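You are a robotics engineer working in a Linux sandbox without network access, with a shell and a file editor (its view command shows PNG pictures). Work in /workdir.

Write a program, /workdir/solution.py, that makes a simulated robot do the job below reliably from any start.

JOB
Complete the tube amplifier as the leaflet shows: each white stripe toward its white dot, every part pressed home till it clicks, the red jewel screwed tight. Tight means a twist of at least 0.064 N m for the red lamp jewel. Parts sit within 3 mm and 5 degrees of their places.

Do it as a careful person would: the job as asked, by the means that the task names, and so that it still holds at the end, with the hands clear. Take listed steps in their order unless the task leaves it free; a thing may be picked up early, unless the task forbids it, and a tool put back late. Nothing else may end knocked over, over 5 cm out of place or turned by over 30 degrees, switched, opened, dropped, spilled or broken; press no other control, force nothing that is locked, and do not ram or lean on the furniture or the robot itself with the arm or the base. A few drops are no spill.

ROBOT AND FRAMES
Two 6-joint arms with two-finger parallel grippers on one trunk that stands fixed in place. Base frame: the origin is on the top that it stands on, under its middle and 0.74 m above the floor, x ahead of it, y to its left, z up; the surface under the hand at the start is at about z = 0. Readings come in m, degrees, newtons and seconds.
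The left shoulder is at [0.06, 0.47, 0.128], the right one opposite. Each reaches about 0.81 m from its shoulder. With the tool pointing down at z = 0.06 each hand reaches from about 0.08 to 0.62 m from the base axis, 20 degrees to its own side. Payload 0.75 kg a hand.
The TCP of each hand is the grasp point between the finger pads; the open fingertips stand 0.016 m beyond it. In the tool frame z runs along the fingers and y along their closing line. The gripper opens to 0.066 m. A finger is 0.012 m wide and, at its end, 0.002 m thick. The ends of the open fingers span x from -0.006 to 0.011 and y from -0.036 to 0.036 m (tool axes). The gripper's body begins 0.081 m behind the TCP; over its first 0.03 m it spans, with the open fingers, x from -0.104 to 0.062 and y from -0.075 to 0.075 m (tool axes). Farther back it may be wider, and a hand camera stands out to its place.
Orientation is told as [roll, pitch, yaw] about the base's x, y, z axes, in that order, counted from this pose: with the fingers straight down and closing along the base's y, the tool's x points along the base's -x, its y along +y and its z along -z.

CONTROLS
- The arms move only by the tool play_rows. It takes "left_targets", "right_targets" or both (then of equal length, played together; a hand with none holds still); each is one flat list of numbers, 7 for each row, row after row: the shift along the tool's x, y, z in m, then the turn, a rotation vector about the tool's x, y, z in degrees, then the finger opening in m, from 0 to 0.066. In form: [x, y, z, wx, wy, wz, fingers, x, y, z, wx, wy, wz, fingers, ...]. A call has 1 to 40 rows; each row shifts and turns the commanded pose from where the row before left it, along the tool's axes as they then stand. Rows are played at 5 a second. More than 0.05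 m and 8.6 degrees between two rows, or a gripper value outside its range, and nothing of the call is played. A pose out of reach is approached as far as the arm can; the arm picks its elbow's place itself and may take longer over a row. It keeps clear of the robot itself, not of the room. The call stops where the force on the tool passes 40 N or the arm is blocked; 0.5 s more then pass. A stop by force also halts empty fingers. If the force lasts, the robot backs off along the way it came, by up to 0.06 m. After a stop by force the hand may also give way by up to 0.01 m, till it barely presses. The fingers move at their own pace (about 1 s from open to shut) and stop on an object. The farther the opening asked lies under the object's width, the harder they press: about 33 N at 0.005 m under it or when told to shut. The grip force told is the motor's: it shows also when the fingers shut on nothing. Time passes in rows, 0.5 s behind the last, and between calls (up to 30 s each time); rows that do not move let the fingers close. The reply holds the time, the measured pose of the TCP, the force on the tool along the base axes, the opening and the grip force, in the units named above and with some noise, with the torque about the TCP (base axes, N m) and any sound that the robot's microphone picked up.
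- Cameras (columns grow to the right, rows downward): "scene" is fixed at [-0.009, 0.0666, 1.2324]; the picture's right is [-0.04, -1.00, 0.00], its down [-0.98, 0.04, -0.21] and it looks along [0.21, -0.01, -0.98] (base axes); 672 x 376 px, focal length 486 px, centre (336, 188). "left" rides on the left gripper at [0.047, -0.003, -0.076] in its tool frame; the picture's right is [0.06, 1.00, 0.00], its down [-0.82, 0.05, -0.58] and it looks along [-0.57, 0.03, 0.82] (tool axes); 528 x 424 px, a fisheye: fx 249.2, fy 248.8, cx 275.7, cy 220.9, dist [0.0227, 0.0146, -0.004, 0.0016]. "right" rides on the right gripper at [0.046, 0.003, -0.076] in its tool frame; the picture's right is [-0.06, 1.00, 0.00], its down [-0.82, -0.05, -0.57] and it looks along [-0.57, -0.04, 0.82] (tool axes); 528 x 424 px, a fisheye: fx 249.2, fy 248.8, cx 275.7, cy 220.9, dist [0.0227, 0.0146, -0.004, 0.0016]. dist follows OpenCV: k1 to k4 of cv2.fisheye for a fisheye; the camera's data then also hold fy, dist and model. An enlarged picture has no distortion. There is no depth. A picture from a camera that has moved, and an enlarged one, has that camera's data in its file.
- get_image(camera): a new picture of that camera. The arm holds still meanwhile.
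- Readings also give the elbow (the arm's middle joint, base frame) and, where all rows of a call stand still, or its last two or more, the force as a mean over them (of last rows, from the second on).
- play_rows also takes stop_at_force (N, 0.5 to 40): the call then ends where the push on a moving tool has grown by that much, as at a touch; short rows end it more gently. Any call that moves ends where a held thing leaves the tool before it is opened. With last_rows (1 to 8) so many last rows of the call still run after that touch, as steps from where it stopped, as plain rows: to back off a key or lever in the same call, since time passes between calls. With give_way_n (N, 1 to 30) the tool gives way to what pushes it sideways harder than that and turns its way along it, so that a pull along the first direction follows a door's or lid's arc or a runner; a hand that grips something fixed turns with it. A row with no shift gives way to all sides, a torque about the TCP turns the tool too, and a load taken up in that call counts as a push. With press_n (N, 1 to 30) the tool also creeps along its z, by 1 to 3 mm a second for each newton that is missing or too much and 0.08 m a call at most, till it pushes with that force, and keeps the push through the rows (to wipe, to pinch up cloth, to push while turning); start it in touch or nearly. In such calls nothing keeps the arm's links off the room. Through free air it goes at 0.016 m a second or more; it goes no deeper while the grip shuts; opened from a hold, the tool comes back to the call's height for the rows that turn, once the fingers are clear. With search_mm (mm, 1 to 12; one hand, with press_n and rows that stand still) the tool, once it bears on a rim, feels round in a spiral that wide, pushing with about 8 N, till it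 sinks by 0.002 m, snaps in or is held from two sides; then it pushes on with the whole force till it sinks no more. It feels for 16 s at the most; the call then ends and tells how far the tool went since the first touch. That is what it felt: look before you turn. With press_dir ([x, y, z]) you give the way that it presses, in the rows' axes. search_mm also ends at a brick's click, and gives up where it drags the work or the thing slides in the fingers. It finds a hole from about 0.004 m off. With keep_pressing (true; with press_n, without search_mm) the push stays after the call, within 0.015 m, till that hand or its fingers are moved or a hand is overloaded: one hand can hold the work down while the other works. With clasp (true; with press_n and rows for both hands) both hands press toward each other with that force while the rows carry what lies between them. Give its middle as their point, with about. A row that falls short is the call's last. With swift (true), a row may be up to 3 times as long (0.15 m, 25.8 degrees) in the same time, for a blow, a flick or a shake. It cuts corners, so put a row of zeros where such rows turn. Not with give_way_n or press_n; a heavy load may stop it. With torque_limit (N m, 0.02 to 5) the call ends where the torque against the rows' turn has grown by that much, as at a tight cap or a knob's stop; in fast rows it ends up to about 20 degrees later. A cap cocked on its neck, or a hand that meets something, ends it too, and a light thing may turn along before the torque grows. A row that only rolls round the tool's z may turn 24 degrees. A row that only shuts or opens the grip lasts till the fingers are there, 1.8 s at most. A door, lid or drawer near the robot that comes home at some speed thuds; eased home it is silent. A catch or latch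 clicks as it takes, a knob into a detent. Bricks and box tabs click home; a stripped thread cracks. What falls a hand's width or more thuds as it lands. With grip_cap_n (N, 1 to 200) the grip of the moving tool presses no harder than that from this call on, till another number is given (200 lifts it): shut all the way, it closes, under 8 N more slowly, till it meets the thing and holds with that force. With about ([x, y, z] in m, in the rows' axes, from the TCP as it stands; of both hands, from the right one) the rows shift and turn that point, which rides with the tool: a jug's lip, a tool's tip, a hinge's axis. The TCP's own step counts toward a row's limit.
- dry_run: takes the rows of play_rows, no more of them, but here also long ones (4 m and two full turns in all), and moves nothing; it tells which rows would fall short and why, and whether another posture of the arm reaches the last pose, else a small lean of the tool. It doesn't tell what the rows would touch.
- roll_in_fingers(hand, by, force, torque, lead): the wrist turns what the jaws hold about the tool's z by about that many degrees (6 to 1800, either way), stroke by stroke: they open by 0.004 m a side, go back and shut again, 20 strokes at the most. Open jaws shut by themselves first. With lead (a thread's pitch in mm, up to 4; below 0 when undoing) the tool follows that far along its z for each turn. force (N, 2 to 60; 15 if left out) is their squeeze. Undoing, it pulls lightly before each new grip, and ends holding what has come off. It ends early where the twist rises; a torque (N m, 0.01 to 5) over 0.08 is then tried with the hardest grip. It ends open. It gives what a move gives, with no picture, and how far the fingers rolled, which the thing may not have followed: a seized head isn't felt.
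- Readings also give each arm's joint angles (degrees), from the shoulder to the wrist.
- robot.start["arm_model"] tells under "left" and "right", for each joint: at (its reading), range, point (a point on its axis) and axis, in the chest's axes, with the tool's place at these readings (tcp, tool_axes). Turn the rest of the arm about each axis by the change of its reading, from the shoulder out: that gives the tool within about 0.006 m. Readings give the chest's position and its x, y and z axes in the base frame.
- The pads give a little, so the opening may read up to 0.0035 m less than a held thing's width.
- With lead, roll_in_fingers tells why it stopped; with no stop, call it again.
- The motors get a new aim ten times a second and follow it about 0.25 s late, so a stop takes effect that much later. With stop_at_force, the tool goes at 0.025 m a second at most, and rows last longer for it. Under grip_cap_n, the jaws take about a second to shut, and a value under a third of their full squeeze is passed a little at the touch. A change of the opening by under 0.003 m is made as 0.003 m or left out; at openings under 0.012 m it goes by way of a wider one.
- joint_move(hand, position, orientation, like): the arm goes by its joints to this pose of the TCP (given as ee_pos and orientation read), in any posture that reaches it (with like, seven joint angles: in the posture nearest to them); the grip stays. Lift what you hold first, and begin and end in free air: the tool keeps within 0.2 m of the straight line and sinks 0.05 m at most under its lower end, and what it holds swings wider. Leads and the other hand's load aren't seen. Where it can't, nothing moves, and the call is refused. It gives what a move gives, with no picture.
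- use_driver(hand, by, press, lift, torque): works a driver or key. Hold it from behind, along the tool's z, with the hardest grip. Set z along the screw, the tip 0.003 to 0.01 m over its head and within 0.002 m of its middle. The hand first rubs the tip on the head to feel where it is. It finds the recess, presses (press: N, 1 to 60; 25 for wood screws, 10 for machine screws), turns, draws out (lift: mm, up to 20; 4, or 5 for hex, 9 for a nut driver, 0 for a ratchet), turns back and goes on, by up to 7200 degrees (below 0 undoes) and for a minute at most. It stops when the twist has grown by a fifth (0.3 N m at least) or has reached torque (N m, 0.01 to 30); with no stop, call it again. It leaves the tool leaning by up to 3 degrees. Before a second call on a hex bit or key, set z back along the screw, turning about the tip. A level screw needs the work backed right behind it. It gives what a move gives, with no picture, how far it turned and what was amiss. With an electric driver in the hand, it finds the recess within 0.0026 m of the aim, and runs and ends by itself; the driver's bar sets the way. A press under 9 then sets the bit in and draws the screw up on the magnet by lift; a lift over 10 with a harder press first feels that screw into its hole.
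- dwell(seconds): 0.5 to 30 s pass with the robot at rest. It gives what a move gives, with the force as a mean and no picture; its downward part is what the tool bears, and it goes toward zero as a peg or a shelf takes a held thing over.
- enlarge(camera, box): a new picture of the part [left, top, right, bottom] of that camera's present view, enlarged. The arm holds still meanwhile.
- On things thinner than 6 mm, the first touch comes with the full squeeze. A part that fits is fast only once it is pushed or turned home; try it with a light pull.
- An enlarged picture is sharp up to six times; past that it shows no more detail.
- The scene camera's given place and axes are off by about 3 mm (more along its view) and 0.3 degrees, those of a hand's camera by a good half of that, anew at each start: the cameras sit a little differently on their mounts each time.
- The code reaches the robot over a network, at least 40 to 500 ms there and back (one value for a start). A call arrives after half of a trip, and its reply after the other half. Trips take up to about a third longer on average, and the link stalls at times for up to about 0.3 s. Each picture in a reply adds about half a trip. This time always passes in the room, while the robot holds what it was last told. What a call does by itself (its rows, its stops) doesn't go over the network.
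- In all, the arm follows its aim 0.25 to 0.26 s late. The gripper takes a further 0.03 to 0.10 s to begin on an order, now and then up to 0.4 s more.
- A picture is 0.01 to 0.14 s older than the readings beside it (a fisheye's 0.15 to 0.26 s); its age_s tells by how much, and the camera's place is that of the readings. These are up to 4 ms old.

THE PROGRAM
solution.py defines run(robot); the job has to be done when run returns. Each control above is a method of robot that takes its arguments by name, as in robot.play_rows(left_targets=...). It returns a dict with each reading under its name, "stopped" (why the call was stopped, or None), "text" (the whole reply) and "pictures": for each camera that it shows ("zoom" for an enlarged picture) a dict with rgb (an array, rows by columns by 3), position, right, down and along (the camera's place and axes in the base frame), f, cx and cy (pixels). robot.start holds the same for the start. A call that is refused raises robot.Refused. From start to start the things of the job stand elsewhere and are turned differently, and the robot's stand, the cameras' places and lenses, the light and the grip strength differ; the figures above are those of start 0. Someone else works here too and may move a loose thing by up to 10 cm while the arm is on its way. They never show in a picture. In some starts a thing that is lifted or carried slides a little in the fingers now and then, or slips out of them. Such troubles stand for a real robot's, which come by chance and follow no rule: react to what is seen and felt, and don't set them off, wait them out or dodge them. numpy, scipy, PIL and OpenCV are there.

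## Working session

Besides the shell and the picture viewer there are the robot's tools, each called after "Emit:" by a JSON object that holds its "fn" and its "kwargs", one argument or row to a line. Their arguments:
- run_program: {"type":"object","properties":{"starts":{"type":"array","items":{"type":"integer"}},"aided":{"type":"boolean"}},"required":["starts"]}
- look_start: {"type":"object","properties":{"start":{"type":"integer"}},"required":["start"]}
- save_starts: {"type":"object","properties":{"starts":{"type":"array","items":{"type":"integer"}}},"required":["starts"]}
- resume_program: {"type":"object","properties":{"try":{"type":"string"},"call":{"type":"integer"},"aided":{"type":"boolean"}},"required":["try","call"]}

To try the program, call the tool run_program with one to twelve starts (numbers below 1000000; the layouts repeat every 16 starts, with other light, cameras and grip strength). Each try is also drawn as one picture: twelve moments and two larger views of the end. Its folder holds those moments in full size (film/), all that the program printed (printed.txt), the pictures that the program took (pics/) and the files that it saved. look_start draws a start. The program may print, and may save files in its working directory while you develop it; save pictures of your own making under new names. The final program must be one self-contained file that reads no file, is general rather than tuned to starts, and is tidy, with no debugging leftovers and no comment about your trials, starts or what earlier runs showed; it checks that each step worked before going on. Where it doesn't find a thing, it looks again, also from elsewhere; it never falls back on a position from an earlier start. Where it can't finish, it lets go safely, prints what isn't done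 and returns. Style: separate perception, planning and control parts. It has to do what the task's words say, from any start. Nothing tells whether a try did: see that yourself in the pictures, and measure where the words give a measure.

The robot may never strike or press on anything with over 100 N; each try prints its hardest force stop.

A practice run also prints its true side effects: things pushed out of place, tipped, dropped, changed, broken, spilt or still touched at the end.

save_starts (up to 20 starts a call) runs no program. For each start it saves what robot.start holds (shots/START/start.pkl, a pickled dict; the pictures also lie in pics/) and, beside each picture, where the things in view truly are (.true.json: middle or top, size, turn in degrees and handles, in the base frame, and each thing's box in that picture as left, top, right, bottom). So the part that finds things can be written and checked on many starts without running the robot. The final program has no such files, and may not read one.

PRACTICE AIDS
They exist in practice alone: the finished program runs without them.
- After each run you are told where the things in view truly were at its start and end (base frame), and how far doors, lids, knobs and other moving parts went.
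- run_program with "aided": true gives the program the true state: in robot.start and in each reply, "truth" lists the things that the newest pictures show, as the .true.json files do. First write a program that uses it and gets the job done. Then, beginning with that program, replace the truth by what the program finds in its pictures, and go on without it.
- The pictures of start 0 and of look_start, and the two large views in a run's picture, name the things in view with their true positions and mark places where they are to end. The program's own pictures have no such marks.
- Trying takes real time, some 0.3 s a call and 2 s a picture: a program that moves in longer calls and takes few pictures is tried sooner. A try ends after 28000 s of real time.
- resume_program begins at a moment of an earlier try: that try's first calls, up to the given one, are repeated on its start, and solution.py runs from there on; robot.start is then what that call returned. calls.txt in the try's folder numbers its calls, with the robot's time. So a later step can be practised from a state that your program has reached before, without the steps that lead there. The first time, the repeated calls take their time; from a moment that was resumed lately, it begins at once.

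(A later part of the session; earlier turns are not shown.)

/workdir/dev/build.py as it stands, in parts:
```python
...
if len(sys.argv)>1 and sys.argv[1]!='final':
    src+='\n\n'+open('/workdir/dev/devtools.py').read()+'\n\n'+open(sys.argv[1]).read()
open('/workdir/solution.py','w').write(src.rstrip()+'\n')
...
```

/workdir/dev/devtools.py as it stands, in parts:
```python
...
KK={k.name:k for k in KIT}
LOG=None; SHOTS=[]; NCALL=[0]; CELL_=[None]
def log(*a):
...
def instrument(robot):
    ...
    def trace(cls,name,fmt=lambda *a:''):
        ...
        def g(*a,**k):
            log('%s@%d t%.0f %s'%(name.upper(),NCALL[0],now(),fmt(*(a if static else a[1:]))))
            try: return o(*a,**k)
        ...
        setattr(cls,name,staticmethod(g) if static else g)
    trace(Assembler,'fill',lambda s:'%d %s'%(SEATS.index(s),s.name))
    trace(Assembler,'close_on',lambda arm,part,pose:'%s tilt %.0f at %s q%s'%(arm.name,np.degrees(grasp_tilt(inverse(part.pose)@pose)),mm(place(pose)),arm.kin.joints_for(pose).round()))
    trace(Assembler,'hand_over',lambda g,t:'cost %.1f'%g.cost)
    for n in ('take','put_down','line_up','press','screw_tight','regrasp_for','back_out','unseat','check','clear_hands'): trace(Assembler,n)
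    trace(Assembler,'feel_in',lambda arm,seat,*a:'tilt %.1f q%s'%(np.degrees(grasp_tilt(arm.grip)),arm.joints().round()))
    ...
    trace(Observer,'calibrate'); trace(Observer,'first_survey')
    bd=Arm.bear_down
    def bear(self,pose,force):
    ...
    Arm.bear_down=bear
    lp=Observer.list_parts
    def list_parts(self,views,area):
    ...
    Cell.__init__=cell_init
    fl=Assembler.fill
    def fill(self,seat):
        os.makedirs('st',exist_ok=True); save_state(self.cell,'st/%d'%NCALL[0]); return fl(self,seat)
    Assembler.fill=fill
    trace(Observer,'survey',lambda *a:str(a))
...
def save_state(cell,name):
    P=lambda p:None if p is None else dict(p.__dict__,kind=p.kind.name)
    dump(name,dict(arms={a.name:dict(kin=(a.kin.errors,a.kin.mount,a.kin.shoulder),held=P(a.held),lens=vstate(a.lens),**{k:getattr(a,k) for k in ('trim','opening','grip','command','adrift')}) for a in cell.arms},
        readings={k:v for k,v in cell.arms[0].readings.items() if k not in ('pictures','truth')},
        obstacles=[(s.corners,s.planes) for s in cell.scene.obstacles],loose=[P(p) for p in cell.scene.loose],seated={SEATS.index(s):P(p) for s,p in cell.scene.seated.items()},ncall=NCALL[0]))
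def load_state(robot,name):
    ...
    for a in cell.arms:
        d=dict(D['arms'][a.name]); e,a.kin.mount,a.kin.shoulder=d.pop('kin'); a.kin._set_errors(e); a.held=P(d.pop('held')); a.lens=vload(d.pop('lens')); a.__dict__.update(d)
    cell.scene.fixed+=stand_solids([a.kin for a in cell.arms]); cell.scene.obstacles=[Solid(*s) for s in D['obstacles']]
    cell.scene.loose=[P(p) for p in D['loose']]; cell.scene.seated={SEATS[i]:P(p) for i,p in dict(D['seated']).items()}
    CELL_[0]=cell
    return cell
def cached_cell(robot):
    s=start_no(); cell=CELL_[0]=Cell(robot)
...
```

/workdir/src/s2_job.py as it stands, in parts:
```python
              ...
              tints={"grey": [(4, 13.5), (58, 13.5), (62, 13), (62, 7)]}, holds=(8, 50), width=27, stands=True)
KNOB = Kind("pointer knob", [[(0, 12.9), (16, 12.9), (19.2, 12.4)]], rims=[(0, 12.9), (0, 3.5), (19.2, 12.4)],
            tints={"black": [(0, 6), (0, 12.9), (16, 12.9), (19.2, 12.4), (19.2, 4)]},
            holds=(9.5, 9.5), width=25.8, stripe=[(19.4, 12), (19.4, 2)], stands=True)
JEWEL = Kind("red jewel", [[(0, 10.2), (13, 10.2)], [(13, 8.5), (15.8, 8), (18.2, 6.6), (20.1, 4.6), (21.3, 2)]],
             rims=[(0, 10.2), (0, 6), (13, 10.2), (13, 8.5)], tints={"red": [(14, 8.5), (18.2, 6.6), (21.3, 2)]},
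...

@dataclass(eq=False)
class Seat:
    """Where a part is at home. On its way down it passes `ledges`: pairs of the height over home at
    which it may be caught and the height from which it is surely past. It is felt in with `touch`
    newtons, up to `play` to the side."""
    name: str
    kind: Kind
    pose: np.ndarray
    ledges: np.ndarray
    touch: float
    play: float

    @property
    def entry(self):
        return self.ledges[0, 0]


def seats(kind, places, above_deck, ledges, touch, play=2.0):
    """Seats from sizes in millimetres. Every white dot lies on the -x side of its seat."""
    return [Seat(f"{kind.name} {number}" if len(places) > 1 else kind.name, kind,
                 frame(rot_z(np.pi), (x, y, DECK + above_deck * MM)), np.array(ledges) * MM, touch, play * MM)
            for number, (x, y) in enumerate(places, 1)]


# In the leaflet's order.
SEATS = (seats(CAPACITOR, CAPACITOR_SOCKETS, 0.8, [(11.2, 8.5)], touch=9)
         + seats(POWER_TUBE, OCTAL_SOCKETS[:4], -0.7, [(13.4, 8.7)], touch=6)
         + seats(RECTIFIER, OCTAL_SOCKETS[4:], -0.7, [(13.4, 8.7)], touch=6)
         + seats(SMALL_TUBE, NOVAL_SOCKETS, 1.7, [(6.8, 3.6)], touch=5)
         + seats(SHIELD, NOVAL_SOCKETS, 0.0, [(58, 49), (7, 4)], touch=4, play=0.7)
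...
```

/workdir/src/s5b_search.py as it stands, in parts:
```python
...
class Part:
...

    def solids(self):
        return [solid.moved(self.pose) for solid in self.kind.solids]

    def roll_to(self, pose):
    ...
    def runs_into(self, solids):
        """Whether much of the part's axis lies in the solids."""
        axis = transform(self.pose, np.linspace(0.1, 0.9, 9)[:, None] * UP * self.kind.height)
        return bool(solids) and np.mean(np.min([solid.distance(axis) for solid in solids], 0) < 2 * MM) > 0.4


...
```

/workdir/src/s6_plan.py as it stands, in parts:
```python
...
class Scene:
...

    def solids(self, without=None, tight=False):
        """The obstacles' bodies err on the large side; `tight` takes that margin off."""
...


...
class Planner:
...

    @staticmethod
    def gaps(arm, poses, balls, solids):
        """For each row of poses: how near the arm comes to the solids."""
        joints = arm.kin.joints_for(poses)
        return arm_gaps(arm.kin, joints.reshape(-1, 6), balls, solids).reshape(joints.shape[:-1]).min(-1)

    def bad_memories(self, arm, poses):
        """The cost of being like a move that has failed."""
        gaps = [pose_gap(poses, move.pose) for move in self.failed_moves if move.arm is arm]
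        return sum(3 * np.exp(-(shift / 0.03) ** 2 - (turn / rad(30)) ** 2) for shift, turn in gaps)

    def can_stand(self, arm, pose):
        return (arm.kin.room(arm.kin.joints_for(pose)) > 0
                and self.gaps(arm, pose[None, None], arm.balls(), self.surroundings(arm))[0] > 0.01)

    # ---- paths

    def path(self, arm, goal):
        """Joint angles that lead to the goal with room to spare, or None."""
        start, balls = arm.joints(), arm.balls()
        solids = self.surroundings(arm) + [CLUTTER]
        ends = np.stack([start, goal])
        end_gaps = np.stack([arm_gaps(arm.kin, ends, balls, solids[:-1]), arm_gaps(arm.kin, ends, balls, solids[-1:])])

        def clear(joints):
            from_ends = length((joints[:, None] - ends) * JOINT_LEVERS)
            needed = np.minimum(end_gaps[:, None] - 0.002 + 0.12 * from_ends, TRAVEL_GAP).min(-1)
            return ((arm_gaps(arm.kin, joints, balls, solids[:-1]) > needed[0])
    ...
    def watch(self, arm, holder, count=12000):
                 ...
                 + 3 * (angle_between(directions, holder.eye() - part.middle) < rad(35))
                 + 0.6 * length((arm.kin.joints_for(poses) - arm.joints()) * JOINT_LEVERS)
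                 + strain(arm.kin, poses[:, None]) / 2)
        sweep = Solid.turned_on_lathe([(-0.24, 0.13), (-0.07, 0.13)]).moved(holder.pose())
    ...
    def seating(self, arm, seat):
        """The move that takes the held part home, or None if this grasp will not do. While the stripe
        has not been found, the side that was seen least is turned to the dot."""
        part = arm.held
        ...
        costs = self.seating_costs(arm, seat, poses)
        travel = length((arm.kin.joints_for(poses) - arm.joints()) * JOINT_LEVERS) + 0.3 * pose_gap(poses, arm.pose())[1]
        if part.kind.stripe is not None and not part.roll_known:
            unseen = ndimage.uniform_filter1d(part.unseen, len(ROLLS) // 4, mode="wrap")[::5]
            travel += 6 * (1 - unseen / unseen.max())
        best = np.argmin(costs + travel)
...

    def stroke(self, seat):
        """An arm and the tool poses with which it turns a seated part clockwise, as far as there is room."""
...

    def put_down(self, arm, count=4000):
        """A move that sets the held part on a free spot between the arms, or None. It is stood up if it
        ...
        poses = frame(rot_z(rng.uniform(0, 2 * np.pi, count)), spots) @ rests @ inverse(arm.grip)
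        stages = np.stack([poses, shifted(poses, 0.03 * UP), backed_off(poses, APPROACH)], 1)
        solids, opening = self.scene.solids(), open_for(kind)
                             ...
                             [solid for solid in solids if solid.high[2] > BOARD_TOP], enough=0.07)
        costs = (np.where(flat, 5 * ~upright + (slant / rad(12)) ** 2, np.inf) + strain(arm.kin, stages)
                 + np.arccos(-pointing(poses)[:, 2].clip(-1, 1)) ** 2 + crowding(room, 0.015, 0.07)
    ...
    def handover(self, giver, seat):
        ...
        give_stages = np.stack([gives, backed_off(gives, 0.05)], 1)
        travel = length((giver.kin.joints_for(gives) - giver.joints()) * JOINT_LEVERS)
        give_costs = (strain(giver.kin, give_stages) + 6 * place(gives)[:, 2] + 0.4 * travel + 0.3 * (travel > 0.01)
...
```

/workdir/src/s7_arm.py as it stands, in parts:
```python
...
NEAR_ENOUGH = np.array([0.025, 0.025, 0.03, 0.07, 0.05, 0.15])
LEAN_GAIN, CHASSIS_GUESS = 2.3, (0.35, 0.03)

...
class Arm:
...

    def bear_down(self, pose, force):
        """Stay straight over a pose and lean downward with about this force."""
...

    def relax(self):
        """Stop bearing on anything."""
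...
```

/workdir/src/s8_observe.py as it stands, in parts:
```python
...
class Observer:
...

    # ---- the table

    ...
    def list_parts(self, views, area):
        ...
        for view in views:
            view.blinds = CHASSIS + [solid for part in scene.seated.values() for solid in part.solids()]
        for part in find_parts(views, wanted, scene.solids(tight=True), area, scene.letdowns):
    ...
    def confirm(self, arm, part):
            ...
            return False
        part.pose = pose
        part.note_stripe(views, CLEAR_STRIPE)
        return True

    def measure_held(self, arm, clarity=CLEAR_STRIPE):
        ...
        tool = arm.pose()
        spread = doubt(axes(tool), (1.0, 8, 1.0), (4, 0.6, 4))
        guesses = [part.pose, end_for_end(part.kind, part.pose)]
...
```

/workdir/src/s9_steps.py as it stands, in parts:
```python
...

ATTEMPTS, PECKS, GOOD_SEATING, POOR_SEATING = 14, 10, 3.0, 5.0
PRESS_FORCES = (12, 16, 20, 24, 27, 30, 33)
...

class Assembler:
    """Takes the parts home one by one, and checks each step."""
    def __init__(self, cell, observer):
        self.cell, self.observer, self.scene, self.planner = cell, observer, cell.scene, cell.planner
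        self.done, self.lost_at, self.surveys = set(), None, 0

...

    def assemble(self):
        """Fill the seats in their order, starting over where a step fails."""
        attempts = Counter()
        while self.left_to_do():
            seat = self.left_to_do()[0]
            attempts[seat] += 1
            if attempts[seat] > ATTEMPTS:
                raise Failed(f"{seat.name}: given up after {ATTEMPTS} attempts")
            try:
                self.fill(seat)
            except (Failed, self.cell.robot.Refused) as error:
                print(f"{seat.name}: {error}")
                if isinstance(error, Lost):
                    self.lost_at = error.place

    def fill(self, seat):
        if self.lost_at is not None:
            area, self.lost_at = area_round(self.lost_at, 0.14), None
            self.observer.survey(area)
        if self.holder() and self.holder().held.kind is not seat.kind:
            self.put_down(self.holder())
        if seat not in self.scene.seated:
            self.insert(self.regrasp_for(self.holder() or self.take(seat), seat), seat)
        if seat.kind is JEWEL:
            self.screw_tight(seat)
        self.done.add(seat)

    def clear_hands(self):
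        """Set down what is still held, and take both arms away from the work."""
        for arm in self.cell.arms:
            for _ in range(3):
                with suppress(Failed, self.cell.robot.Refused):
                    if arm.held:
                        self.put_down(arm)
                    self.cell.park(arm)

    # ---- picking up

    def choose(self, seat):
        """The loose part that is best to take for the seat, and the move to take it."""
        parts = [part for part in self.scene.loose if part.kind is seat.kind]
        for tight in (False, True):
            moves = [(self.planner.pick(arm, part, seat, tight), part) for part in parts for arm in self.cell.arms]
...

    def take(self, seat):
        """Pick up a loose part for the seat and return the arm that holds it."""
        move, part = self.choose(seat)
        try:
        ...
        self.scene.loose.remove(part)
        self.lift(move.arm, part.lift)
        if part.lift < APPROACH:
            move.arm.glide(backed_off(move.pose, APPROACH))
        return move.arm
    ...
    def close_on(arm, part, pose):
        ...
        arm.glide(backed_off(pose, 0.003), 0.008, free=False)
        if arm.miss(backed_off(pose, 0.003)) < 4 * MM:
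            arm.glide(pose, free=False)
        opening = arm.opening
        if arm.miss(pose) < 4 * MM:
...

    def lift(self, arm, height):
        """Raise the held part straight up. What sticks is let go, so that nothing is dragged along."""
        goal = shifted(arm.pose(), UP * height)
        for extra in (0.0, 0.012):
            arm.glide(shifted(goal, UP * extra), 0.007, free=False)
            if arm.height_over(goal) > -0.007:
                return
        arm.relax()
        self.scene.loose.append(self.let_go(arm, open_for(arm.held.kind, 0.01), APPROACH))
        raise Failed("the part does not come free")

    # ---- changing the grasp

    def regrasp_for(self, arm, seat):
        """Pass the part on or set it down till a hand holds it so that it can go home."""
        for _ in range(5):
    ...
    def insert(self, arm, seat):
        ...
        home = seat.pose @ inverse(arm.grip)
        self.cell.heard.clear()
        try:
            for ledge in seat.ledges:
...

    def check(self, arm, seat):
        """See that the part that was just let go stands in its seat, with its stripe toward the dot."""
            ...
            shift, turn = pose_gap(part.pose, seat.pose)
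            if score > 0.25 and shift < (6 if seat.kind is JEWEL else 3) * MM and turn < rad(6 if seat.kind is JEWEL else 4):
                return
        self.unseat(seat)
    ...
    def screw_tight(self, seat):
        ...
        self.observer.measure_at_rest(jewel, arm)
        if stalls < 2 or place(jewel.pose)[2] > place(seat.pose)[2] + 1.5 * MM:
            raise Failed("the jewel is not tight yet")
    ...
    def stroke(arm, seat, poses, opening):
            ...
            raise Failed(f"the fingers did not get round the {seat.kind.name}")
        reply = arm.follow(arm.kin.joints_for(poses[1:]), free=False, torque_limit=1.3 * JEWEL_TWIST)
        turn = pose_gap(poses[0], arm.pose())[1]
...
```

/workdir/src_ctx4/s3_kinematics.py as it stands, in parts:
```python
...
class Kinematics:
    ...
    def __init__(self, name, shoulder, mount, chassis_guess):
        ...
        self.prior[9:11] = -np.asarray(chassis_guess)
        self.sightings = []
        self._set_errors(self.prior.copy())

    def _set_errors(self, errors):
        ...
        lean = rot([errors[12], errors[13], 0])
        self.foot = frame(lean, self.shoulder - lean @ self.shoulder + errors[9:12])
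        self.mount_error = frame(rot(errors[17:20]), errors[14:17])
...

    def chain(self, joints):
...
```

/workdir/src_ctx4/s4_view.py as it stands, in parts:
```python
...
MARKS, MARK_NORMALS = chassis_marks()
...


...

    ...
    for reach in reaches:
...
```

```bash
cd /workdir; awk '/confirm@1038/{p=1} /measure_held@1100/{p=0} p' runs/019_start100/log.txt | cut -c1-175 | sed -e 's/ T\[[^]]*\]//' | sed -n '1,3p;12,75p'
```

```text
  confirm@1038 small tube r=True score [0.62] moved [0.5 1.7 0.2] turn [-0.2 -0.7 0.6] at [137.1 -359.9 18.5] axis [-34.0 -46.1] roll 143.5 known 1 stripes ['0:0.34'] cpu 0.1
CLOSE_ON@1038 t1397 right tilt 75 at [127.3 -375.6 25.8] q[ 23.  26.  95.  18.  53. -43.]
    #1039 t1399.1 r play3 p[126.0 -386.7 61.1] F[0.7, 0.6, 1.1] gap 37.0/0 
HAND_OVER@1046 t1408 cost 8.0
    #1047 t1412.8 r play20 p[-217.4 -77.5 170.9] F[0.8, 0.8, 2.5] gap 19.1/33 
    #1048 t1413.7 l play1 p[-64.8 147.5 151.7] F[-0.3, -0.7, -0.5] gap 35.0/0 
    #1049 t1419.6 l play26 p[-247.9 -3.1 199.1] F[-0.8, -2.2, -0.9] gap 35.0/0 
    #1050 t1420.8 r dwel p[-217.9 -77.8 169.1] F[-0.2, -1.2, 1.2] gap 19.1/33 
    #1052 t1422.3 l dwel p[-249.3 -3.3 198.6] F[-1.1, -4.1, -0.4] gap 35.0/0 
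  measure_held@1053 small tube r=ok score [0.58 0.64] moved [0.5 -0.5 -0.0] turn [-0.2 0.2 -0.0] grip [12.1 0.0 5.9] axis [55.3 0.2] known 1 stripes ['4:0.09', '-97:0.05'] cpu
CLOSE_ON@1053 t1422 left tilt 75 at [-221.7 -58.6 188.4] q[  96.   -9.  145. -130.   49.  -11.]
    #1054 t1424.3 l play3 p[-239.0 -27.9 190.7] F[-0.3, 2.9, 1.6] gap 35.0/0 
    #1055 t1425.2 l play1 p[-237.5 -28.3 193.0] F[1.1, 1.0, -1.8] gap 35.0/0 
    #1056 t1426.7 l play4 p[-223.9 -56.1 187.1] F[-0.9, 2.6, 0.6] gap 35.0/0 
    #1057 t1427.7 l play1 p[-223.3 -58.8 186.3] F[-0.4, 2.9, 0.4] gap 35.0/0 
    #1058 t1428.8 l play1 p[-222.2 -59.3 186.3] F[-1.1, 5.5, -1.2] gap 19.1/33 
    #1059 t1429.9 r play1 p[-218.5 -77.8 168.5] F[-0.2, -1.0, 2.1] gap 35.0/0 
    #1060 t1432.2 r play8 p[-180.8 -120.5 188.1] F[2.4, 5.3, -1.4] gap 35.0/0 
    #1061 t1433.3 l dwel p[-222.2 -59.9 186.4] F[-0.7, 3.5, -0.1] gap 19.1/33 
    #1063 t1434.8 r dwel p[-180.8 -121.0 188.2] F[1.2, 3.2, -1.8] gap 35.0/0 
  measure_held@1064 small tube r=ok score [0.62 0.61] moved [-0.2 -0.1 -1.1] turn [-0.2 0.2 0.0] grip [-9.1 -0.3 10.0] axis [55.3 -0.2] known 1 stripes ['-71:0.02', '17:0.10']
HAND_OVER@1064 t1435 cost 3.8
    #1065 t1440.1 r play18 p[-47.1 -592.2 327.8] F[0.0, 1.5, -2.2] gap 35.0/0 
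    #1066 t1443.6 l play14 p[-149.5 -116.2 143.2] F[-1.0, 3.3, -0.3] gap 19.1/32 
    #1067 t1449.7 r play27 p[-163.0 -190.3 155.9] F[1.4, -0.2, 0.9] gap 35.0/0 
    #1068 t1450.8 l dwel p[-149.3 -117.8 144.0] F[-0.6, 2.2, -0.2] gap 19.1/33 
    #1070 t1452.3 r dwel p[-162.9 -190.8 155.1] F[0.8, -0.2, 1.4] gap 35.0/0 
  measure_held@1071 small tube r=ok score [0.6  0.57] moved [0.1 -0.1 0.1] turn [-0.0 0.1 -0.2] grip [-9.1 -0.6 10.0] axis [55.3 -0.2] known 0 stripes ['-120:0.02', '-65:0.22'
CLOSE_ON@1071 t1452 right tilt 105 at [-172.6 -136.0 134.4] q[ 66.   6. 124. 102.  29. 126.]
    #1072 t1454.2 r play3 p[-165.7 -169.1 146.6] F[-1.2, -3.6, 0.8] gap 35.0/0 
    #1073 t1455.0 r play1 p[-168.0 -167.5 150.6] F[-0.1, -0.5, -2.7] gap 35.0/0 
    #1074 t1456.8 r play5 p[-170.0 -139.8 132.8] F[-0.9, -4.1, 0.5] gap 35.0/0 
    #1075 t1458.4 r play5 p[-166.0 -188.7 162.0] F[0.9, 3.4, -1.2] gap 35.0/0 
!! close_on@1075 Lost: the fingers did not get round the small tube
!! hand_over@1075 Failed: the fingers did not get round the small tube
FILL@1075 t1458 8 small tube 2
REGRASP_FOR@1075 t1458 
HAND_OVER@1075 t1458 cost 3.6
    #1076 t1459.8 l play1 p[-148.2 -117.8 144.2] F[0.6, 0.2, -0.3] gap 19.1/34 
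    #1077 t1460.7 r play1 p[-165.2 -191.1 160.5] F[-0.1, 1.6, -1.1] gap 35.0/0 
    #1078 t1461.9 l dwel p[-148.3 -117.9 144.3] F[0.6, 0.3, -0.2] gap 19.1/34 
    #1080 t1463.3 r dwel p[-164.4 -190.9 160.8] F[0.8, 1.7, -1.1] gap 35.0/0 
  measure_held@1081 small tube r=ok score [0.63 0.54] moved [0.1 -0.6 0.1] turn [-0.0 0.0 -0.0] grip [-9.1 -0.1 10.3] axis [55.3 -0.1] known 0 stripes ['-119:0.02', '-67:0.22'
CLOSE_ON@1081 t1463 right tilt 105 at [-171.8 -136.6 134.4] q[ 66.   6. 124. 101.  29. 127.]
    #1082 t1465.2 r play3 p[-165.6 -168.4 147.6] F[-1.6, -4.3, 0.9] gap 35.0/0 
    #1083 t1466.0 r play1 p[-168.2 -167.4 151.5] F[0.5, 0.2, -2.9] gap 35.0/0 
    #1084 t1467.7 r play5 p[-169.9 -140.4 133.6] F[-0.6, -3.2, -0.8] gap 35.0/0 
    #1085 t1468.6 r play1 p[-170.1 -137.2 132.2] F[-2.0, -3.4, 1.5] gap 35.0/0 
    #1086 t1469.9 r play1 p[-171.1 -135.2 134.3] F[-1.2, -3.1, 0.8] gap 18.2/33 
    #1087 t1471.0 l play1 p[-149.7 -118.2 144.2] F[0.4, -1.8, 1.1] gap 35.0/0 
    #1088 t1473.3 l play8 p[-159.6 -87.8 194.6] F[0.3, -0.8, -3.0] gap 35.0/0 
    #1089 t1474.4 r dwel p[-170.4 -135.1 133.8] F[-0.5, -1.3, 0.7] gap 18.2/32 
    #1091 t1475.9 l dwel p[-159.6 -87.7 196.3] F[-1.0, -1.4, -2.1] gap 35.0/0 
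  measure_held@1092 small tube r=ok score [0.59 0.57] moved [-0.7 0.3 -0.6] turn [12.1 6.8 2.1] grip [17.0 0.2 6.5] axis [55.4 0.1] known 1 stripes ['0:0.35', '163:0.13'] cpu 
HAND_OVER@1092 t1476 cost 2.2
    #1093 t1481.4 l play20 p[-48.2 338.0 327.8] F[0.5, -0.3, -1.7] gap 35.0/0 
    #1094 t1484.5 r play12 p[-180.4 -140.9 131.7] F[-2.3, -4.4, -0.7] gap 18.2/33 
    #1095 t1493.2 l play40 p[-173.2 -52.6 176.6] F[-0.8, -0.3, 1.1] gap 35.0/0 
    #1096 t1494.3 l play2 p[-218.9 -57.7 154.5] F[1.3, 0.3, 0.7] gap 35.0/0 
    #1097 t1495.4 r dwel p[-178.8 -141.6 132.0] F[-2.7, -4.6, -1.8] gap 18.2/33 
    #1099 t1496.8 l dwel p[-219.4 -57.7 153.5] F[0.8, -1.0, 1.7] gap 35.0/0 
```

```bash
cd /workdir; cp -r src src_ctx5; python3 - <<'E'
import re
def sub(f,a,b,cnt=1):
    s=open(f).read(); assert s.count(a)>=1,(f,a); assert cnt!=1 or s.count(a)==1,(f,a,s.count(a)); open(f,'w').write(s.replace(a,b))
def between(f,a,b,new):
    s=open(f).read(); i=s.index(a); j=s.index(b,i) if b else len(s); open(f,'w').write(s[:i]+new+s[j:])
J='src/s2_job.py'
between(J,'KNOB = Kind(','JEWEL = Kind(','''KNOB = Kind("pointer knob", [[(0, 12.9), (15.6, 12.9)], [(15.6, 12.05), (18.9, 12.05)]],
            rims=[(0, 12.9), (0, 3.5), (15.6, 12.9), (18.9, 12.05)],
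            tints={"black": [(0, 6), (0, 12.9), (15.6, 12.9), (18.9, 12.05), (18.9, 4)]},
            holds=(9.5, 9.5), width=25.8, stripe=[(19.3, 12), (19.3, 2)], stands=True)
''')
between(J,'@dataclass(eq=False)\nclass Seat','KIT = ','''@dataclass(eq=False)
class Seat:
    """Where a part is at home. On its way down it may be caught from `entry` over home on, and it is
    surely in at `deep`. It is tried up to `play` to the side, and a grip on it bears `push` newtons."""
    name: str
    kind: Kind
    pose: np.ndarray
    entry: float
    deep: float
    play: float
    push: float


def seats(kind, places, above_deck, entry, deep=3.5, play=1.8, push=34):
    """Seats from sizes in millimetres. Every white dot lies on the -x side of its seat."""
    return [Seat(f"{kind.name} {number}" if len(places) > 1 else kind.name, kind,
                 frame(rot_z(np.pi), (x, y, DECK + above_deck * MM)), entry * MM, deep * MM, play * MM, push)
            for number, (x, y) in enumerate(places, 1)]


# In the leaflet's order.
SEATS = (seats(CAPACITOR, CAPACITOR_SOCKETS, 0.8, entry=11.2)
         + seats(POWER_TUBE, OCTAL_SOCKETS[:4], -0.7, entry=13.4)
         + seats(RECTIFIER, OCTAL_SOCKETS[4:], -0.7, entry=13.4)
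         + seats(SMALL_TUBE, NOVAL_SOCKETS, 1.7, entry=6.8)
         + seats(SHIELD, NOVAL_SOCKETS, 0.0, entry=58, play=0.7, push=17)
         + seats(KNOB, KNOB_SHAFTS, -0.6, entry=15.5, push=20)
         + seats(JEWEL, [LAMP_POST], 0.0, entry=12.5, deep=6, push=0))
''')
A='src/s7_arm.py'
sub(A,'LEAN_GAIN, CHASSIS_GUESS = 2.3, (0.35, 0.03)','LEAN_GAIN, WIND_UP, TOUCH = 2.3, 0.005, 4.0\nCHASSIS_GUESS = (0.35, 0.03)')
between(A,'    def bear_down(','    def relax(','''    # ---- feeling and pressing

    def foot_error(self, pose):
        """Where the held part's foot, or else the fingertips, are against where this pose puts them."""
        foot = place(self.grip) if self.held else PAD + UP * FINGER_TIP
        return transform(self.pose(), foot) - transform(pose, foot)

    def poise(self, pose, tries):
        """Come down to a pose from just above it, again and again till the foot is right over its place."""
        for attempt in range(tries):
            self.glide(shifted(pose, 0.007 * UP), free=False)
            self.glide(pose, free=False)
            error = self.foot_error(pose)
            if length(error * [1, 1, 0.15]) < (0.45 + 0.05 * attempt) * MM:
                return
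            self.command, self.adrift = shifted(self.command, 0.4 * error), True

    def sink(self, pose):
        """Creep on down toward a pose till the tool touches something. Creeping has none of a move's
        scatter, and it is steered so that the foot stays over its place."""
        while True:
            start = self.pose()
            goal = self.kin.joints_for(shifted(start, -self.foot_error(pose) * [1, 1, 0] - 0.015 * UP))
            aim = self.kin.backward(self.command) + self.aim(goal) - self.aim(self.joints())
            way = unit(place(inverse(self.command) @ self.kin.forward(aim)))
            self.play([self.command] * 5, press_n=TOUCH, press_dir=way.tolist())
            sunk = -self.height_over(start)
            touches = sunk < 0.4 * MM
            self.command, self.adrift = self.command @ frame(position=way * (WIND_UP if touches else sunk)), True
            if touches or self.height_over(pose) < -0.004:
                return

    def lean(self, force):
        """Bear down with about this many newtons more, without pushing to the side."""
        joints = self.joints()
        levers = (place(self.kin.true_pose(joints + 0.01 * np.eye(6))) - place(self.kin.true_pose(joints))) / rad(0.01)
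        aim = self.kin.backward(self.command) - LEAN_GAIN * COMPLIANCE * force * levers[:, 2]
        return self.play(self.commands_through([aim]))

    def push(self):
        return self.value("force")[2]

''')
K='src/s3_kinematics.py'
sub(K,'        self.sightings = []\n','        self.sightings, self.slide = [], np.eye(4)\n')
sub(K,'self.foot = frame(lean,','self.foot = self.slide @ frame(lean,')
sub(K,'''    def chain(self, joints):''','''    def allow_for(self, slide):
        """Take the chassis frame to have changed by this pose."""
        self.slide = slide @ self.slide
        self._set_errors(self.errors)

    def chain(self, joints):''')
V='src/s4_view.py'
between(V,'def fit_chassis(','    for reach in reaches','''def fit_chassis(view, pose, spread):
    """Refine a camera pose on the marks, within the spread of its turn and shift. Returns the pose, its
    weights and the count of marks met."""
    gray, seen = view.gray(), copy(view)
    seen.pose, shown = pose, ~hidden(view.blinds, MARKS + MM * UP, place(pose))
''')
sub(V,'for reach in reaches:','for reach in (6, 4, 2.5, 1.5):')
sub(V,'usable = seen.shows(pixels) & (strength > 12)','usable = shown & seen.shows(pixels) & (strength > 12)')
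sub(V,'MARK_TANGENTS = np.cross(MARK_NORMALS, UP)\n','MARK_TANGENTS = np.cross(MARK_NORMALS, UP)\nANY_WAY, LEVEL_ONLY = np.repeat([0.05, 0.01], 3), np.array([1e-4, 1e-4, 0.05, 0.01, 0.01, 1e-5])\n')
O='src/s8_observe.py'
between(O,'    @staticmethod\n    def sight_chassis','    # ---- the table','''    @staticmethod
    def sight_chassis(arm, reach, turns, count):
        view = arm.picture()
        pose, weights, met = find_chassis(view, reach, turns, count, ANY_WAY)
        if met >= ENOUGH_MARKS:
            arm.kin.learn(arm.joints(), view.read_pose, pose, weights)
        return met >= ENOUGH_MARKS

    def follow_chassis(self, arm):
        """Allow for the board having slid on the table."""
        self.cell.park(self.cell.other(arm))
        slides = []
        for pose in calibration_poses(arm.kin):
            if len(slides) < 3 and self.planner.can_stand(arm, pose):
                self.cell.travel(arm, pose)
                view = arm.picture()
                view.blinds = self.scene.on_deck() + arm.solids()[2:]
                seen, _, met = find_chassis(view, (0.024, 0.024), rad([-4, -2, 0, 2, 4]), 4, LEVEL_ONLY)
                if met >= ENOUGH_MARKS / 3:
                    slide = seen @ inverse(view.pose)
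                    slides.append([*transform(slide, DECK_MIDDLE)[:2], rot_vector(axes(slide))[2]])
        if len(slides) == 3:
            x, y, turn = np.median(slides, 0)
            for each in self.cell.arms:
                each.kin.allow_for(frame(rot_z(turn), (x, y, 0)))

''')
sub(O,'view.blinds = CHASSIS + [solid for part in scene.seated.values() for solid in part.solids()]','view.blinds = scene.on_deck()')
s=open(V).read().rstrip()+'''


def find_chassis(view, reach, turns, count, spread):
    """The best fit of the chassis from the camera's own pose and from some rough matches."""
    poses = [view.pose] + search_chassis(view, reach, turns)[:count]
    return max((fit_chassis(view, pose, spread) for pose in poses), key=lambda fit: fit[2])


'''
open(V,'w').write(s)
sub(O,'''        part.pose = pose
        part.note_stripe(views, CLEAR_STRIPE)
        return True''','''        part.pose = pose
        part.pose = come_to_rest(part, views)
        part.note_stripe(views, CLEAR_STRIPE)
        return True''')
sub(O,'spread = doubt(axes(tool), (1.0, 8, 1.0), (4, 0.6, 4))','spread = doubt(axes(tool), (1.0, 3 if part.kind.short else 8, 1.0), (4, 0.6, 4))')
P='src/s6_plan.py'
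sub(P,'''    def solids(self, without=None, tight=False):''','''    def on_deck(self):
        return CHASSIS + [solid for part in self.seated.values() for solid in part.solids()]

    def in_the_way(self, seat):
        """The loose parts that stand in or beside a seat."""
        column = Solid.turned_on_lathe([(0, seat.kind.radius), (0.15, seat.kind.radius)]).moved(seat.pose)
        return [part for part in self.loose if column.distance(part.axis()).min() < part.kind.radius + 0.008]

    def solids(self, without=None, tight=False):''')
S='src/s5b_search.py'
sub(S,'''        axis = transform(self.pose, np.linspace(0.1, 0.9, 9)[:, None] * UP * self.kind.height)
        return bool(solids) and np.mean(np.min([solid.distance(axis) for solid in solids], 0) < 2 * MM) > 0.4''','''        axis = self.axis()
        return bool(solids) and np.mean(np.min([solid.distance(axis) for solid in solids], 0) < 2 * MM) > 0.4''')
sub(S,'''    def solids(self):
        return [solid.moved(self.pose) for solid in self.kind.solids]
''','''    def axis(self):
        return transform(self.pose, np.linspace(0.1, 0.9, 9)[:, None] * UP * self.kind.height)

    def solids(self):
        return [solid.moved(self.pose) for solid in self.kind.solids]
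''')
sub(P,'''        has not been found, the side that was seen least is turned to the dot."""''','''        has not been found, the side that was seen least is turned to the other hand's camera."""''')
sub(P,'''            unseen = ndimage.uniform_filter1d(part.unseen, len(ROLLS) // 4, mode="wrap")[::5]
''','''            x, y, _ = transform(inverse(seat.pose), self.other(arm).eye())
            aside = round(np.arctan2(y, x) / ROLLS[1]) if np.hypot(x, y) < 0.37 else 0
            unseen = np.roll(ndimage.uniform_filter1d(part.unseen, len(ROLLS) // 6, mode="wrap"), -aside)[::5]
''')
sub(P,'''    def stroke(self, seat):''','''    def top_press(self, seat):
        """The move that sets a hand's fingertips on the top of a part in its seat, or None."""
        poses = seat.pose @ grasps([seat.kind.height], rad([-16, -8, 0, 8, 16]), [FINGER_TIP])[0]
        moves = []
        for arm in self.arms:
            costs = self.seating_costs(arm, seat, poses) + self.joint_travel(arm, poses)
            moves.append(Move(arm, poses[np.argmin(costs)], round(0.6 * seat.kind.width, 3), costs.min()))
        return min((move for move in moves if np.isfinite(move.cost)), key=lambda move: move.cost, default=None)

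    def stroke(self, seat):''')
sub(P,'''    def bad_memories(''','''    @staticmethod
    def joint_travel(arm, poses):
        return length((arm.kin.joints_for(poses) - arm.joints()) * JOINT_LEVERS)

    def bad_memories(''')
sub(P,'0.6 * length((arm.kin.joints_for(poses) - arm.joints()) * JOINT_LEVERS)\n                 + strain','0.6 * self.joint_travel(arm, poses) + strain')
sub(P,'travel = length((arm.kin.joints_for(poses) - arm.joints()) * JOINT_LEVERS) + 0.3','travel = self.joint_travel(arm, poses) + 0.3')
sub(P,'travel = length((giver.kin.joints_for(gives) - giver.joints()) * JOINT_LEVERS)','travel = self.joint_travel(giver, gives)')
between(P,'    def put_down(self','        stages = np.stack([poses, shifted(poses, 0.03','''    def put_down(self, arm, count=6000):
        """A move that sets the held part on a free spot between the arms, or None. It is stood up if it
        can stand, and else laid down. Where the grasp does not allow that, it is let go at a slant."""
        kind, rng = arm.held.kind, self.rng
        spots = rng.uniform([-0.27, -0.42, 0], [0.08, 0.42, 0], (count, 3))
        spots[:, 2] = ground_height(spots)
        rim = spots[:, None] + circle((0, 0, 0), kind.height / 2 + 0.025, 8)[0]
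        flat = np.all(ground_height(rim) == spots[:, 2:], 1) & (spots[:, 2] < DECK)
        upright = kind.stands & (rng.random(count) < 0.8)
        slant = np.where(upright, kind.short * rng.uniform(0, rad(16), count), rad(50) * rng.uniform(-1, 1, count) ** 3)
        toward_tool = np.arctan2(-arm.grip[2, 1], -arm.grip[2, 0])
        rolls = -toward_tool + rng.normal(0, 0.25 / max(np.sin(grasp_tilt(arm.grip)), 0.1), count)
        turns = rot_y(-slant - ~upright * np.pi / 2) @ rot_z(rolls)
        lowest = (turns[:, 2] @ np.concatenate([solid.corners for solid in kind.solids]).T).min(1)
        rests = frame(turns, -turned(turns, kind.middle) * [1, 1, 0] - np.outer(lowest, UP))
        poses = frame(rot_z(rng.uniform(0, 2 * np.pi, count)), spots) @ rests @ inverse(arm.grip)
''')
sub(P,'''5 * ~upright + (slant / rad(12)) ** 2, np.inf)''','''5 * ~upright + (slant / rad(12)) ** 2, np.inf)''')

T='src/s9_steps.py'
between(T,'ATTEMPTS, PECKS','class Assembler','''ATTEMPTS, PECKS, GOOD_SEATING, POOR_SEATING = 14, 7, 3.0, 5.0
HARDEST_PUSH, STROKES, SCREWING_GRIP, FULL_GRIP = 36, 36, 20, 200


''')
between(T,'    def assemble(self):','    def clear_hands(','''    def assemble(self):
        """Fill the seats in their order, starting over where a step fails."""
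        attempts = Counter()
        while self.left_to_do():
            seat = self.left_to_do()[0]
            attempts[seat] += 1
            if attempts[seat] > ATTEMPTS:
                raise Failed(f"{seat.name}: given up after {ATTEMPTS} attempts")
            self.heard.clear()
            try:
                self.prepare(seat, attempts[seat])
                self.fill(seat)
            except (Failed, self.cell.robot.Refused) as error:
                print(f"{seat.name}: {error}")
                if isinstance(error, Lost):
                    self.lost_at = error.place
            if seat.kind is SHIELD and self.heard["pop"]:
                self.free_tube_under(seat)

    def prepare(self, seat, attempt):
        """Look for what was lost, and clear the hands and the seat of what does not belong there. When
        attempts keep failing, look for the chassis anew, or give up the grasp."""
        if self.lost_at is not None:
            area, self.lost_at = area_round(self.lost_at, 0.14), None
            self.observer.survey(area)
        if attempt % 3 == 0:
            self.observer.follow_chassis(next(arm for arm in self.cell.arms if not arm.held))
        needed = None if seat in self.scene.seated else seat.kind
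        holder = self.holder()
        if holder and (holder.held.kind is not needed or self.scene.in_the_way(seat) or attempt % 5 == 0):
            self.put_down(holder)
        for part in self.scene.in_the_way(seat):
            arm = self.take(next(each for each in self.left_to_do() if each.kind is part.kind), [part])
            if part.kind is not needed or self.scene.in_the_way(seat):
                self.put_down(arm)

    def fill(self, seat):
        if seat not in self.scene.seated:
            self.insert(self.regrasp_for(self.holder() or self.take(seat), seat), seat)
        if seat.kind is JEWEL:
            self.screw_tight(seat)
        elif seat not in self.done:
            self.press_on_top(seat)
        self.done.add(seat)

    def unseat(self, seat):
        """Count the seat's part as a loose one again."""
        self.scene.loose.append(replace(self.scene.seated.pop(seat), score=1.0, lift=seat.entry + HOVER))
        self.done.discard(seat)

    def free_tube_under(self, seat):
        """A shield has pried its tube loose. So it must come off, and the tube must be pressed home again."""
        self.done -= {tube for tube in SEATS if tube.kind is SMALL_TUBE and pose_gap(tube.pose, seat.pose)[0] < 0.01}
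        if seat in self.scene.seated:
            self.unseat(seat)

''')
sub(T,'''        self.done, self.lost_at, self.surveys = set(), None, 0''','''        self.heard, self.done, self.lost_at, self.surveys = cell.heard, set(), None, 0''')
sub(T,'''    def choose(self, seat):
        """The loose part that is best to take for the seat, and the move to take it."""
        parts = [part for part in self.scene.loose if part.kind is seat.kind]
''','''    def choose(self, seat, parts):
        """The one of the parts that is best to take for the seat, and the move to take it."""
''')
sub(T,'''    def take(self, seat):
        """Pick up a loose part for the seat and return the arm that holds it."""
        move, part = self.choose(seat)''','''    def take(self, seat, parts=None):
        """Pick up a loose part for the seat and return the arm that holds it."""
        move, part = self.choose(seat, parts or [part for part in self.scene.loose if part.kind is seat.kind])''')
sub(T,'''        self.lift(move.arm, part.lift)
''','''        self.lift(move.arm, part.lift)
        self.heard.clear()
''')
sub(T,'''        if arm.miss(backed_off(pose, 0.003)) < 4 * MM:
            arm.glide(pose, free=False)
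''','''        if arm.miss(backed_off(pose, 0.003)) < 6 * MM:
            arm.glide(pose, free=False)
            arm.settle(pose, 3 * MM, 2)
''')
between(T,'    def lift(self, arm, height):','    # ---- changing the grasp','''    def lift(self, arm, height):
        """Raise the held part straight up. What sticks is pulled harder and harder, and at last let go."""
        start = arm.pose()
        arm.glide(shifted(start, 0.009 * UP), free=False)
        for _ in range(14):
            if arm.height_over(start) > 0.003:
                arm.glide(shifted(start, UP * max(height, 0.012)), 0.007, free=False)
                return
            if arm.push() < -HARDEST_PUSH or arm.lean(-3)["stopped"]:
                break
        arm.relax()
        self.scene.loose.append(self.let_go(arm, open_for(arm.held.kind, 0.01), APPROACH))
        raise Failed("the part does not come free")

''')
between(T,'''        self.cell.heard.clear()
        try:''','    def check(','''        try:
            self.feel_in(arm, seat, home)
            self.press(arm, seat.push)
            if self.heard["pop"] or not (self.heard["snap"] or seat.kind.stands):
                raise Failed(f"the {seat.kind.name} did not click home")
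        except Failed:
            if arm.held:
                self.lift(arm, seat.entry + HOVER - arm.height_over(home))
            raise
        if self.heard["snap"]:
            self.done.add(seat)
        self.scene.seated[seat] = self.let_go(arm, open_for(seat.kind, 0.01), 0.045)
        self.check(arm, seat)

    def feel_in(self, arm, seat, home):
        """Lower the part gently till it rests deep in its seat. Where it is caught higher up, it is
        raised and tried again a little to the side."""
        caught = seat.entry
        for peck in range(PECKS):
            aim = shifted(home, seat.play * np.sqrt(max(peck - 1, 0) / (PECKS - 2)) * level_directions(2.4 * peck))
            clear = seat.entry - caught < 0.02
            arm.poise(shifted(aim, UP * ((seat.entry if clear else caught) + 0.004)), 8 if clear else 1)
            arm.sink(aim)
            caught = arm.height_over(aim)
            if caught < seat.deep or self.heard["pop"]:
                return
        raise Failed(f"the {seat.kind.name} did not go into its seat")

    def press(self, arm, limit):
        """Bear down harder and harder till something is heard, the push is at its limit or the grip slips."""
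        start = arm.pose()
        for _ in range(12):
            if self.heard or arm.push() > limit - 1 or arm.height_over(start) < -0.005:
                break
            if arm.lean(np.clip(0.8 * (limit - arm.push()), 2, 4))["stopped"]:
                break
        arm.relax()

    def press_on_top(self, seat):
        """Press a part that stands in its seat home with the fingertips."""
        move = self.planner.top_press(seat)
        if move is None:
            raise Failed(f"there is no room to press the {seat.kind.name}")
        arm = move.arm
        self.cell.make_way(arm, move.pose)
        arm.set_fingers(move.opening)
        self.cell.travel(arm, shifted(move.pose, 0.02 * UP))
        arm.poise(shifted(move.pose, 0.007 * UP), 3)
        arm.sink(move.pose)
        if arm.height_over(move.pose) < seat.deep:
            self.press(arm, HARDEST_PUSH)
        arm.glide(shifted(move.pose, 0.03 * UP), free=False)
        if not self.heard["snap"]:
            self.unseat(seat)
            raise Failed(f"the {seat.kind.name} did not click home")

''')
sub(T,'''            if score > 0.25 and shift < (6 if seat.kind is JEWEL else 3) * MM and turn < rad(6 if seat.kind is JEWEL else 4):
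''','''            if score > 0.25 and shift < seat.deep and turn < rad(6 if seat.kind is JEWEL else 4.5):
''')
sub(T,'place(seat.pose)[2] + 1.5 * MM','place(seat.pose)[2] + 2.3 * MM')
sub(T,'torque_limit=1.3 * JEWEL_TWIST','torque_limit=2 * JEWEL_TWIST')

D='dev/devtools.py'
sub(D,"'regrasp_for','back_out','unseat'","'regrasp_for','press_on_top','lift','unseat'")
between(D,'    bd=Arm.bear_down','    lp=Observer.list_parts','''    ln=Arm.lean; HOME=[np.eye(4)]
    def lean(self,force):
        r=ln(self,force); log('  LEAN %.1f'%force,mm(place(self.pose())-place(HOME[0])),deg(rot_vector(axes(self.pose())@axes(HOME[0]).T)),self.value('force'),self.value('ft_torque'),dict(self.heard)); return r
    Arm.lean=lean
    sk=Arm.sink
    def sink(self,pose):
        HOME[0]=pose; e=self.foot_error(pose); n=NCALL[0]; sk(self,pose)
        log('  SINK from',mm(e),'to',mm(self.foot_error(pose)),'tcp',mm(place(self.pose())-place(pose)),'calls',NCALL[0]-n,self.value('force'),dict(self.heard))
    Arm.sink=sink
    po=Arm.poise
    def poise(self,pose,tries):
        n=NCALL[0]; po(self,pose,tries); log('  POISE tries',(NCALL[0]-n)//2,mm(self.foot_error(pose)))
    Arm.poise=poise
    af=Kinematics.allow_for
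    def allow_for(self,slide): log('  SLIDE',mm(place(slide)),deg(rot_vector(axes(slide)))); af(self,slide)
    Kinematics.allow_for=allow_for
    trace(Observer,'follow_chassis')
''')
sub(D,'''    fl=Assembler.fill
    def fill(self,seat):
        os.makedirs('st',exist_ok=True); save_state(self.cell,'st/%d'%NCALL[0]); return fl(self,seat)
    Assembler.fill=fill''','''    fl=Assembler.prepare
    def fill(self,seat,attempt):
        os.makedirs('st',exist_ok=True); DONE[:]=[SEATS.index(s) for s in self.done]; save_state(self.cell,'st/%d'%NCALL[0])
        log('FILL@%d t%.0f %d %s attempt %d'%(NCALL[0],now(),SEATS.index(seat),seat.name,attempt)); return fl(self,seat,attempt)
    Assembler.prepare=fill''')
sub(D,"    trace(Assembler,'fill',lambda s:'%d %s'%(SEATS.index(s),s.name))\n","    trace(Assembler,'fill'); trace(Assembler,'insert')\n")
sub(D,"LOG=None;","DONE=[]; LOG=None;")
sub(D,"held=P(a.held),lens","slide=a.kin.slide,held=P(a.held),lens")
sub(D,"ncall=NCALL[0]))","ncall=NCALL[0],done=list(DONE)))")
sub(D,"e,a.kin.mount,a.kin.shoulder=d.pop('kin');","e,a.kin.mount,a.kin.shoulder=d.pop('kin'); a.kin.slide=d.pop('slide',np.eye(4));")
sub(D,"    CELL_[0]=cell\n    return cell\ndef cached","    CELL_[0]=cell; DONE[:]=D.get('done',list(dict(D['seated'])))\n    return cell\ndef cached")
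sub(D,"log('%s@%d t%.0f %s'%(name.upper(),","name in ('fill','insert') or log('%s@%d t%.0f %s'%(name.upper(),")
E
grep -n "blinds" src/s4_view.py; grep -n "def arm_solids" -A8 src/s3b_body.py; cat dev/lg.sh; ls runs/019_start100/st runs/019_start101/st runs/019_start105/st | tr '\n' ' '
```

```text
23:    """A picture with its lens and the camera's pose in the chassis frame. `blinds` may stand in the
35:        self.blinds = list(CHASSIS)
160:    seen.pose, shown = pose, ~hidden(view.blinds, MARKS + MM * UP, place(pose))
53:def arm_solids(kin, joints, opening):
54-    elbow, wrist, tool = kin.true_chain(joints)
55-    return ([solid.moved(tool) for solid in hand_solids(opening)]
56-            + [rod(kin.true_shoulder, elbow, UPPER_ARM_RADIUS), rod(elbow, wrist, FOREARM_RADIUS)])
57-
58-
59-def stand_solids(kins):
60-    """The arms' feet, with the room that the robot keeps round them, and the post between them."""
61-    profile = [(0, 0.113), (0.055, 0.122), (0.09, 0.12), (0.13, 0.104), (0.17, 0.08)]
#!/bin/bash
# lg.sh run from to [pattern-excluded]  : non-call log lines between call numbers
awk -v a=$2 -v b=$3 '{ if (match($0,/[#@][0-9]+/)) n=substr($0,RSTART+1,RLENGTH-1)+0; if (n>=a && n<=b) print }' runs/$1/log.txt | grep -vE "${4:-^    #}" | sed 's/ cpu [0-9.]*$//; s/black power tube/PT/; s/blue capacitor/CAP/; s/brown rectifier/RECT/; s/pointer knob/KNOB/; s/tube shield/SH/; s/small tube/ST/' | cut -c1-${5:-190}
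runs/019_start100/st: 1000.pkl 1034.pkl 1075.pkl 1133.pkl 1185.pkl 1239.pkl 1296.pkl 1356.pkl 1417.pkl 1436.pkl 1454.pkl 1473.pkl 1492.pkl 1511.pkl 1529.pkl 1548.pkl 1580.pkl 1598.pkl 1616.pkl 1636.pkl 1654.pkl 283.pkl 351.pkl 421.pkl 464.pkl 531.pkl 633.pkl 702.pkl 775.pkl 811.pkl 847.pkl 885.pkl 921.pkl  runs/019_start101/st: 292.pkl 339.pkl 394.pkl 409.pkl 423.pkl 475.pkl 489.pkl 613.pkl 622.pkl 683.pkl 742.pkl 850.pkl 863.pkl 925.pkl 948.pkl  runs/019_start105/st: 1076.pkl 1132.pkl 1162.pkl 1218.pkl 1237.pkl 1276.pkl 1286.pkl 1395.pkl 1431.pkl 1464.pkl 1499.pkl 1534.pkl 1566.pkl 1599.pkl 1631.pkl 292.pkl 346.pkl 395.pkl 424.pkl 492.pkl 541.pkl 591.pkl 654.pkl 708.pkl 757.pkl 814.pkl 866.pkl 920.pkl 946.pkl 990.pkl 
```

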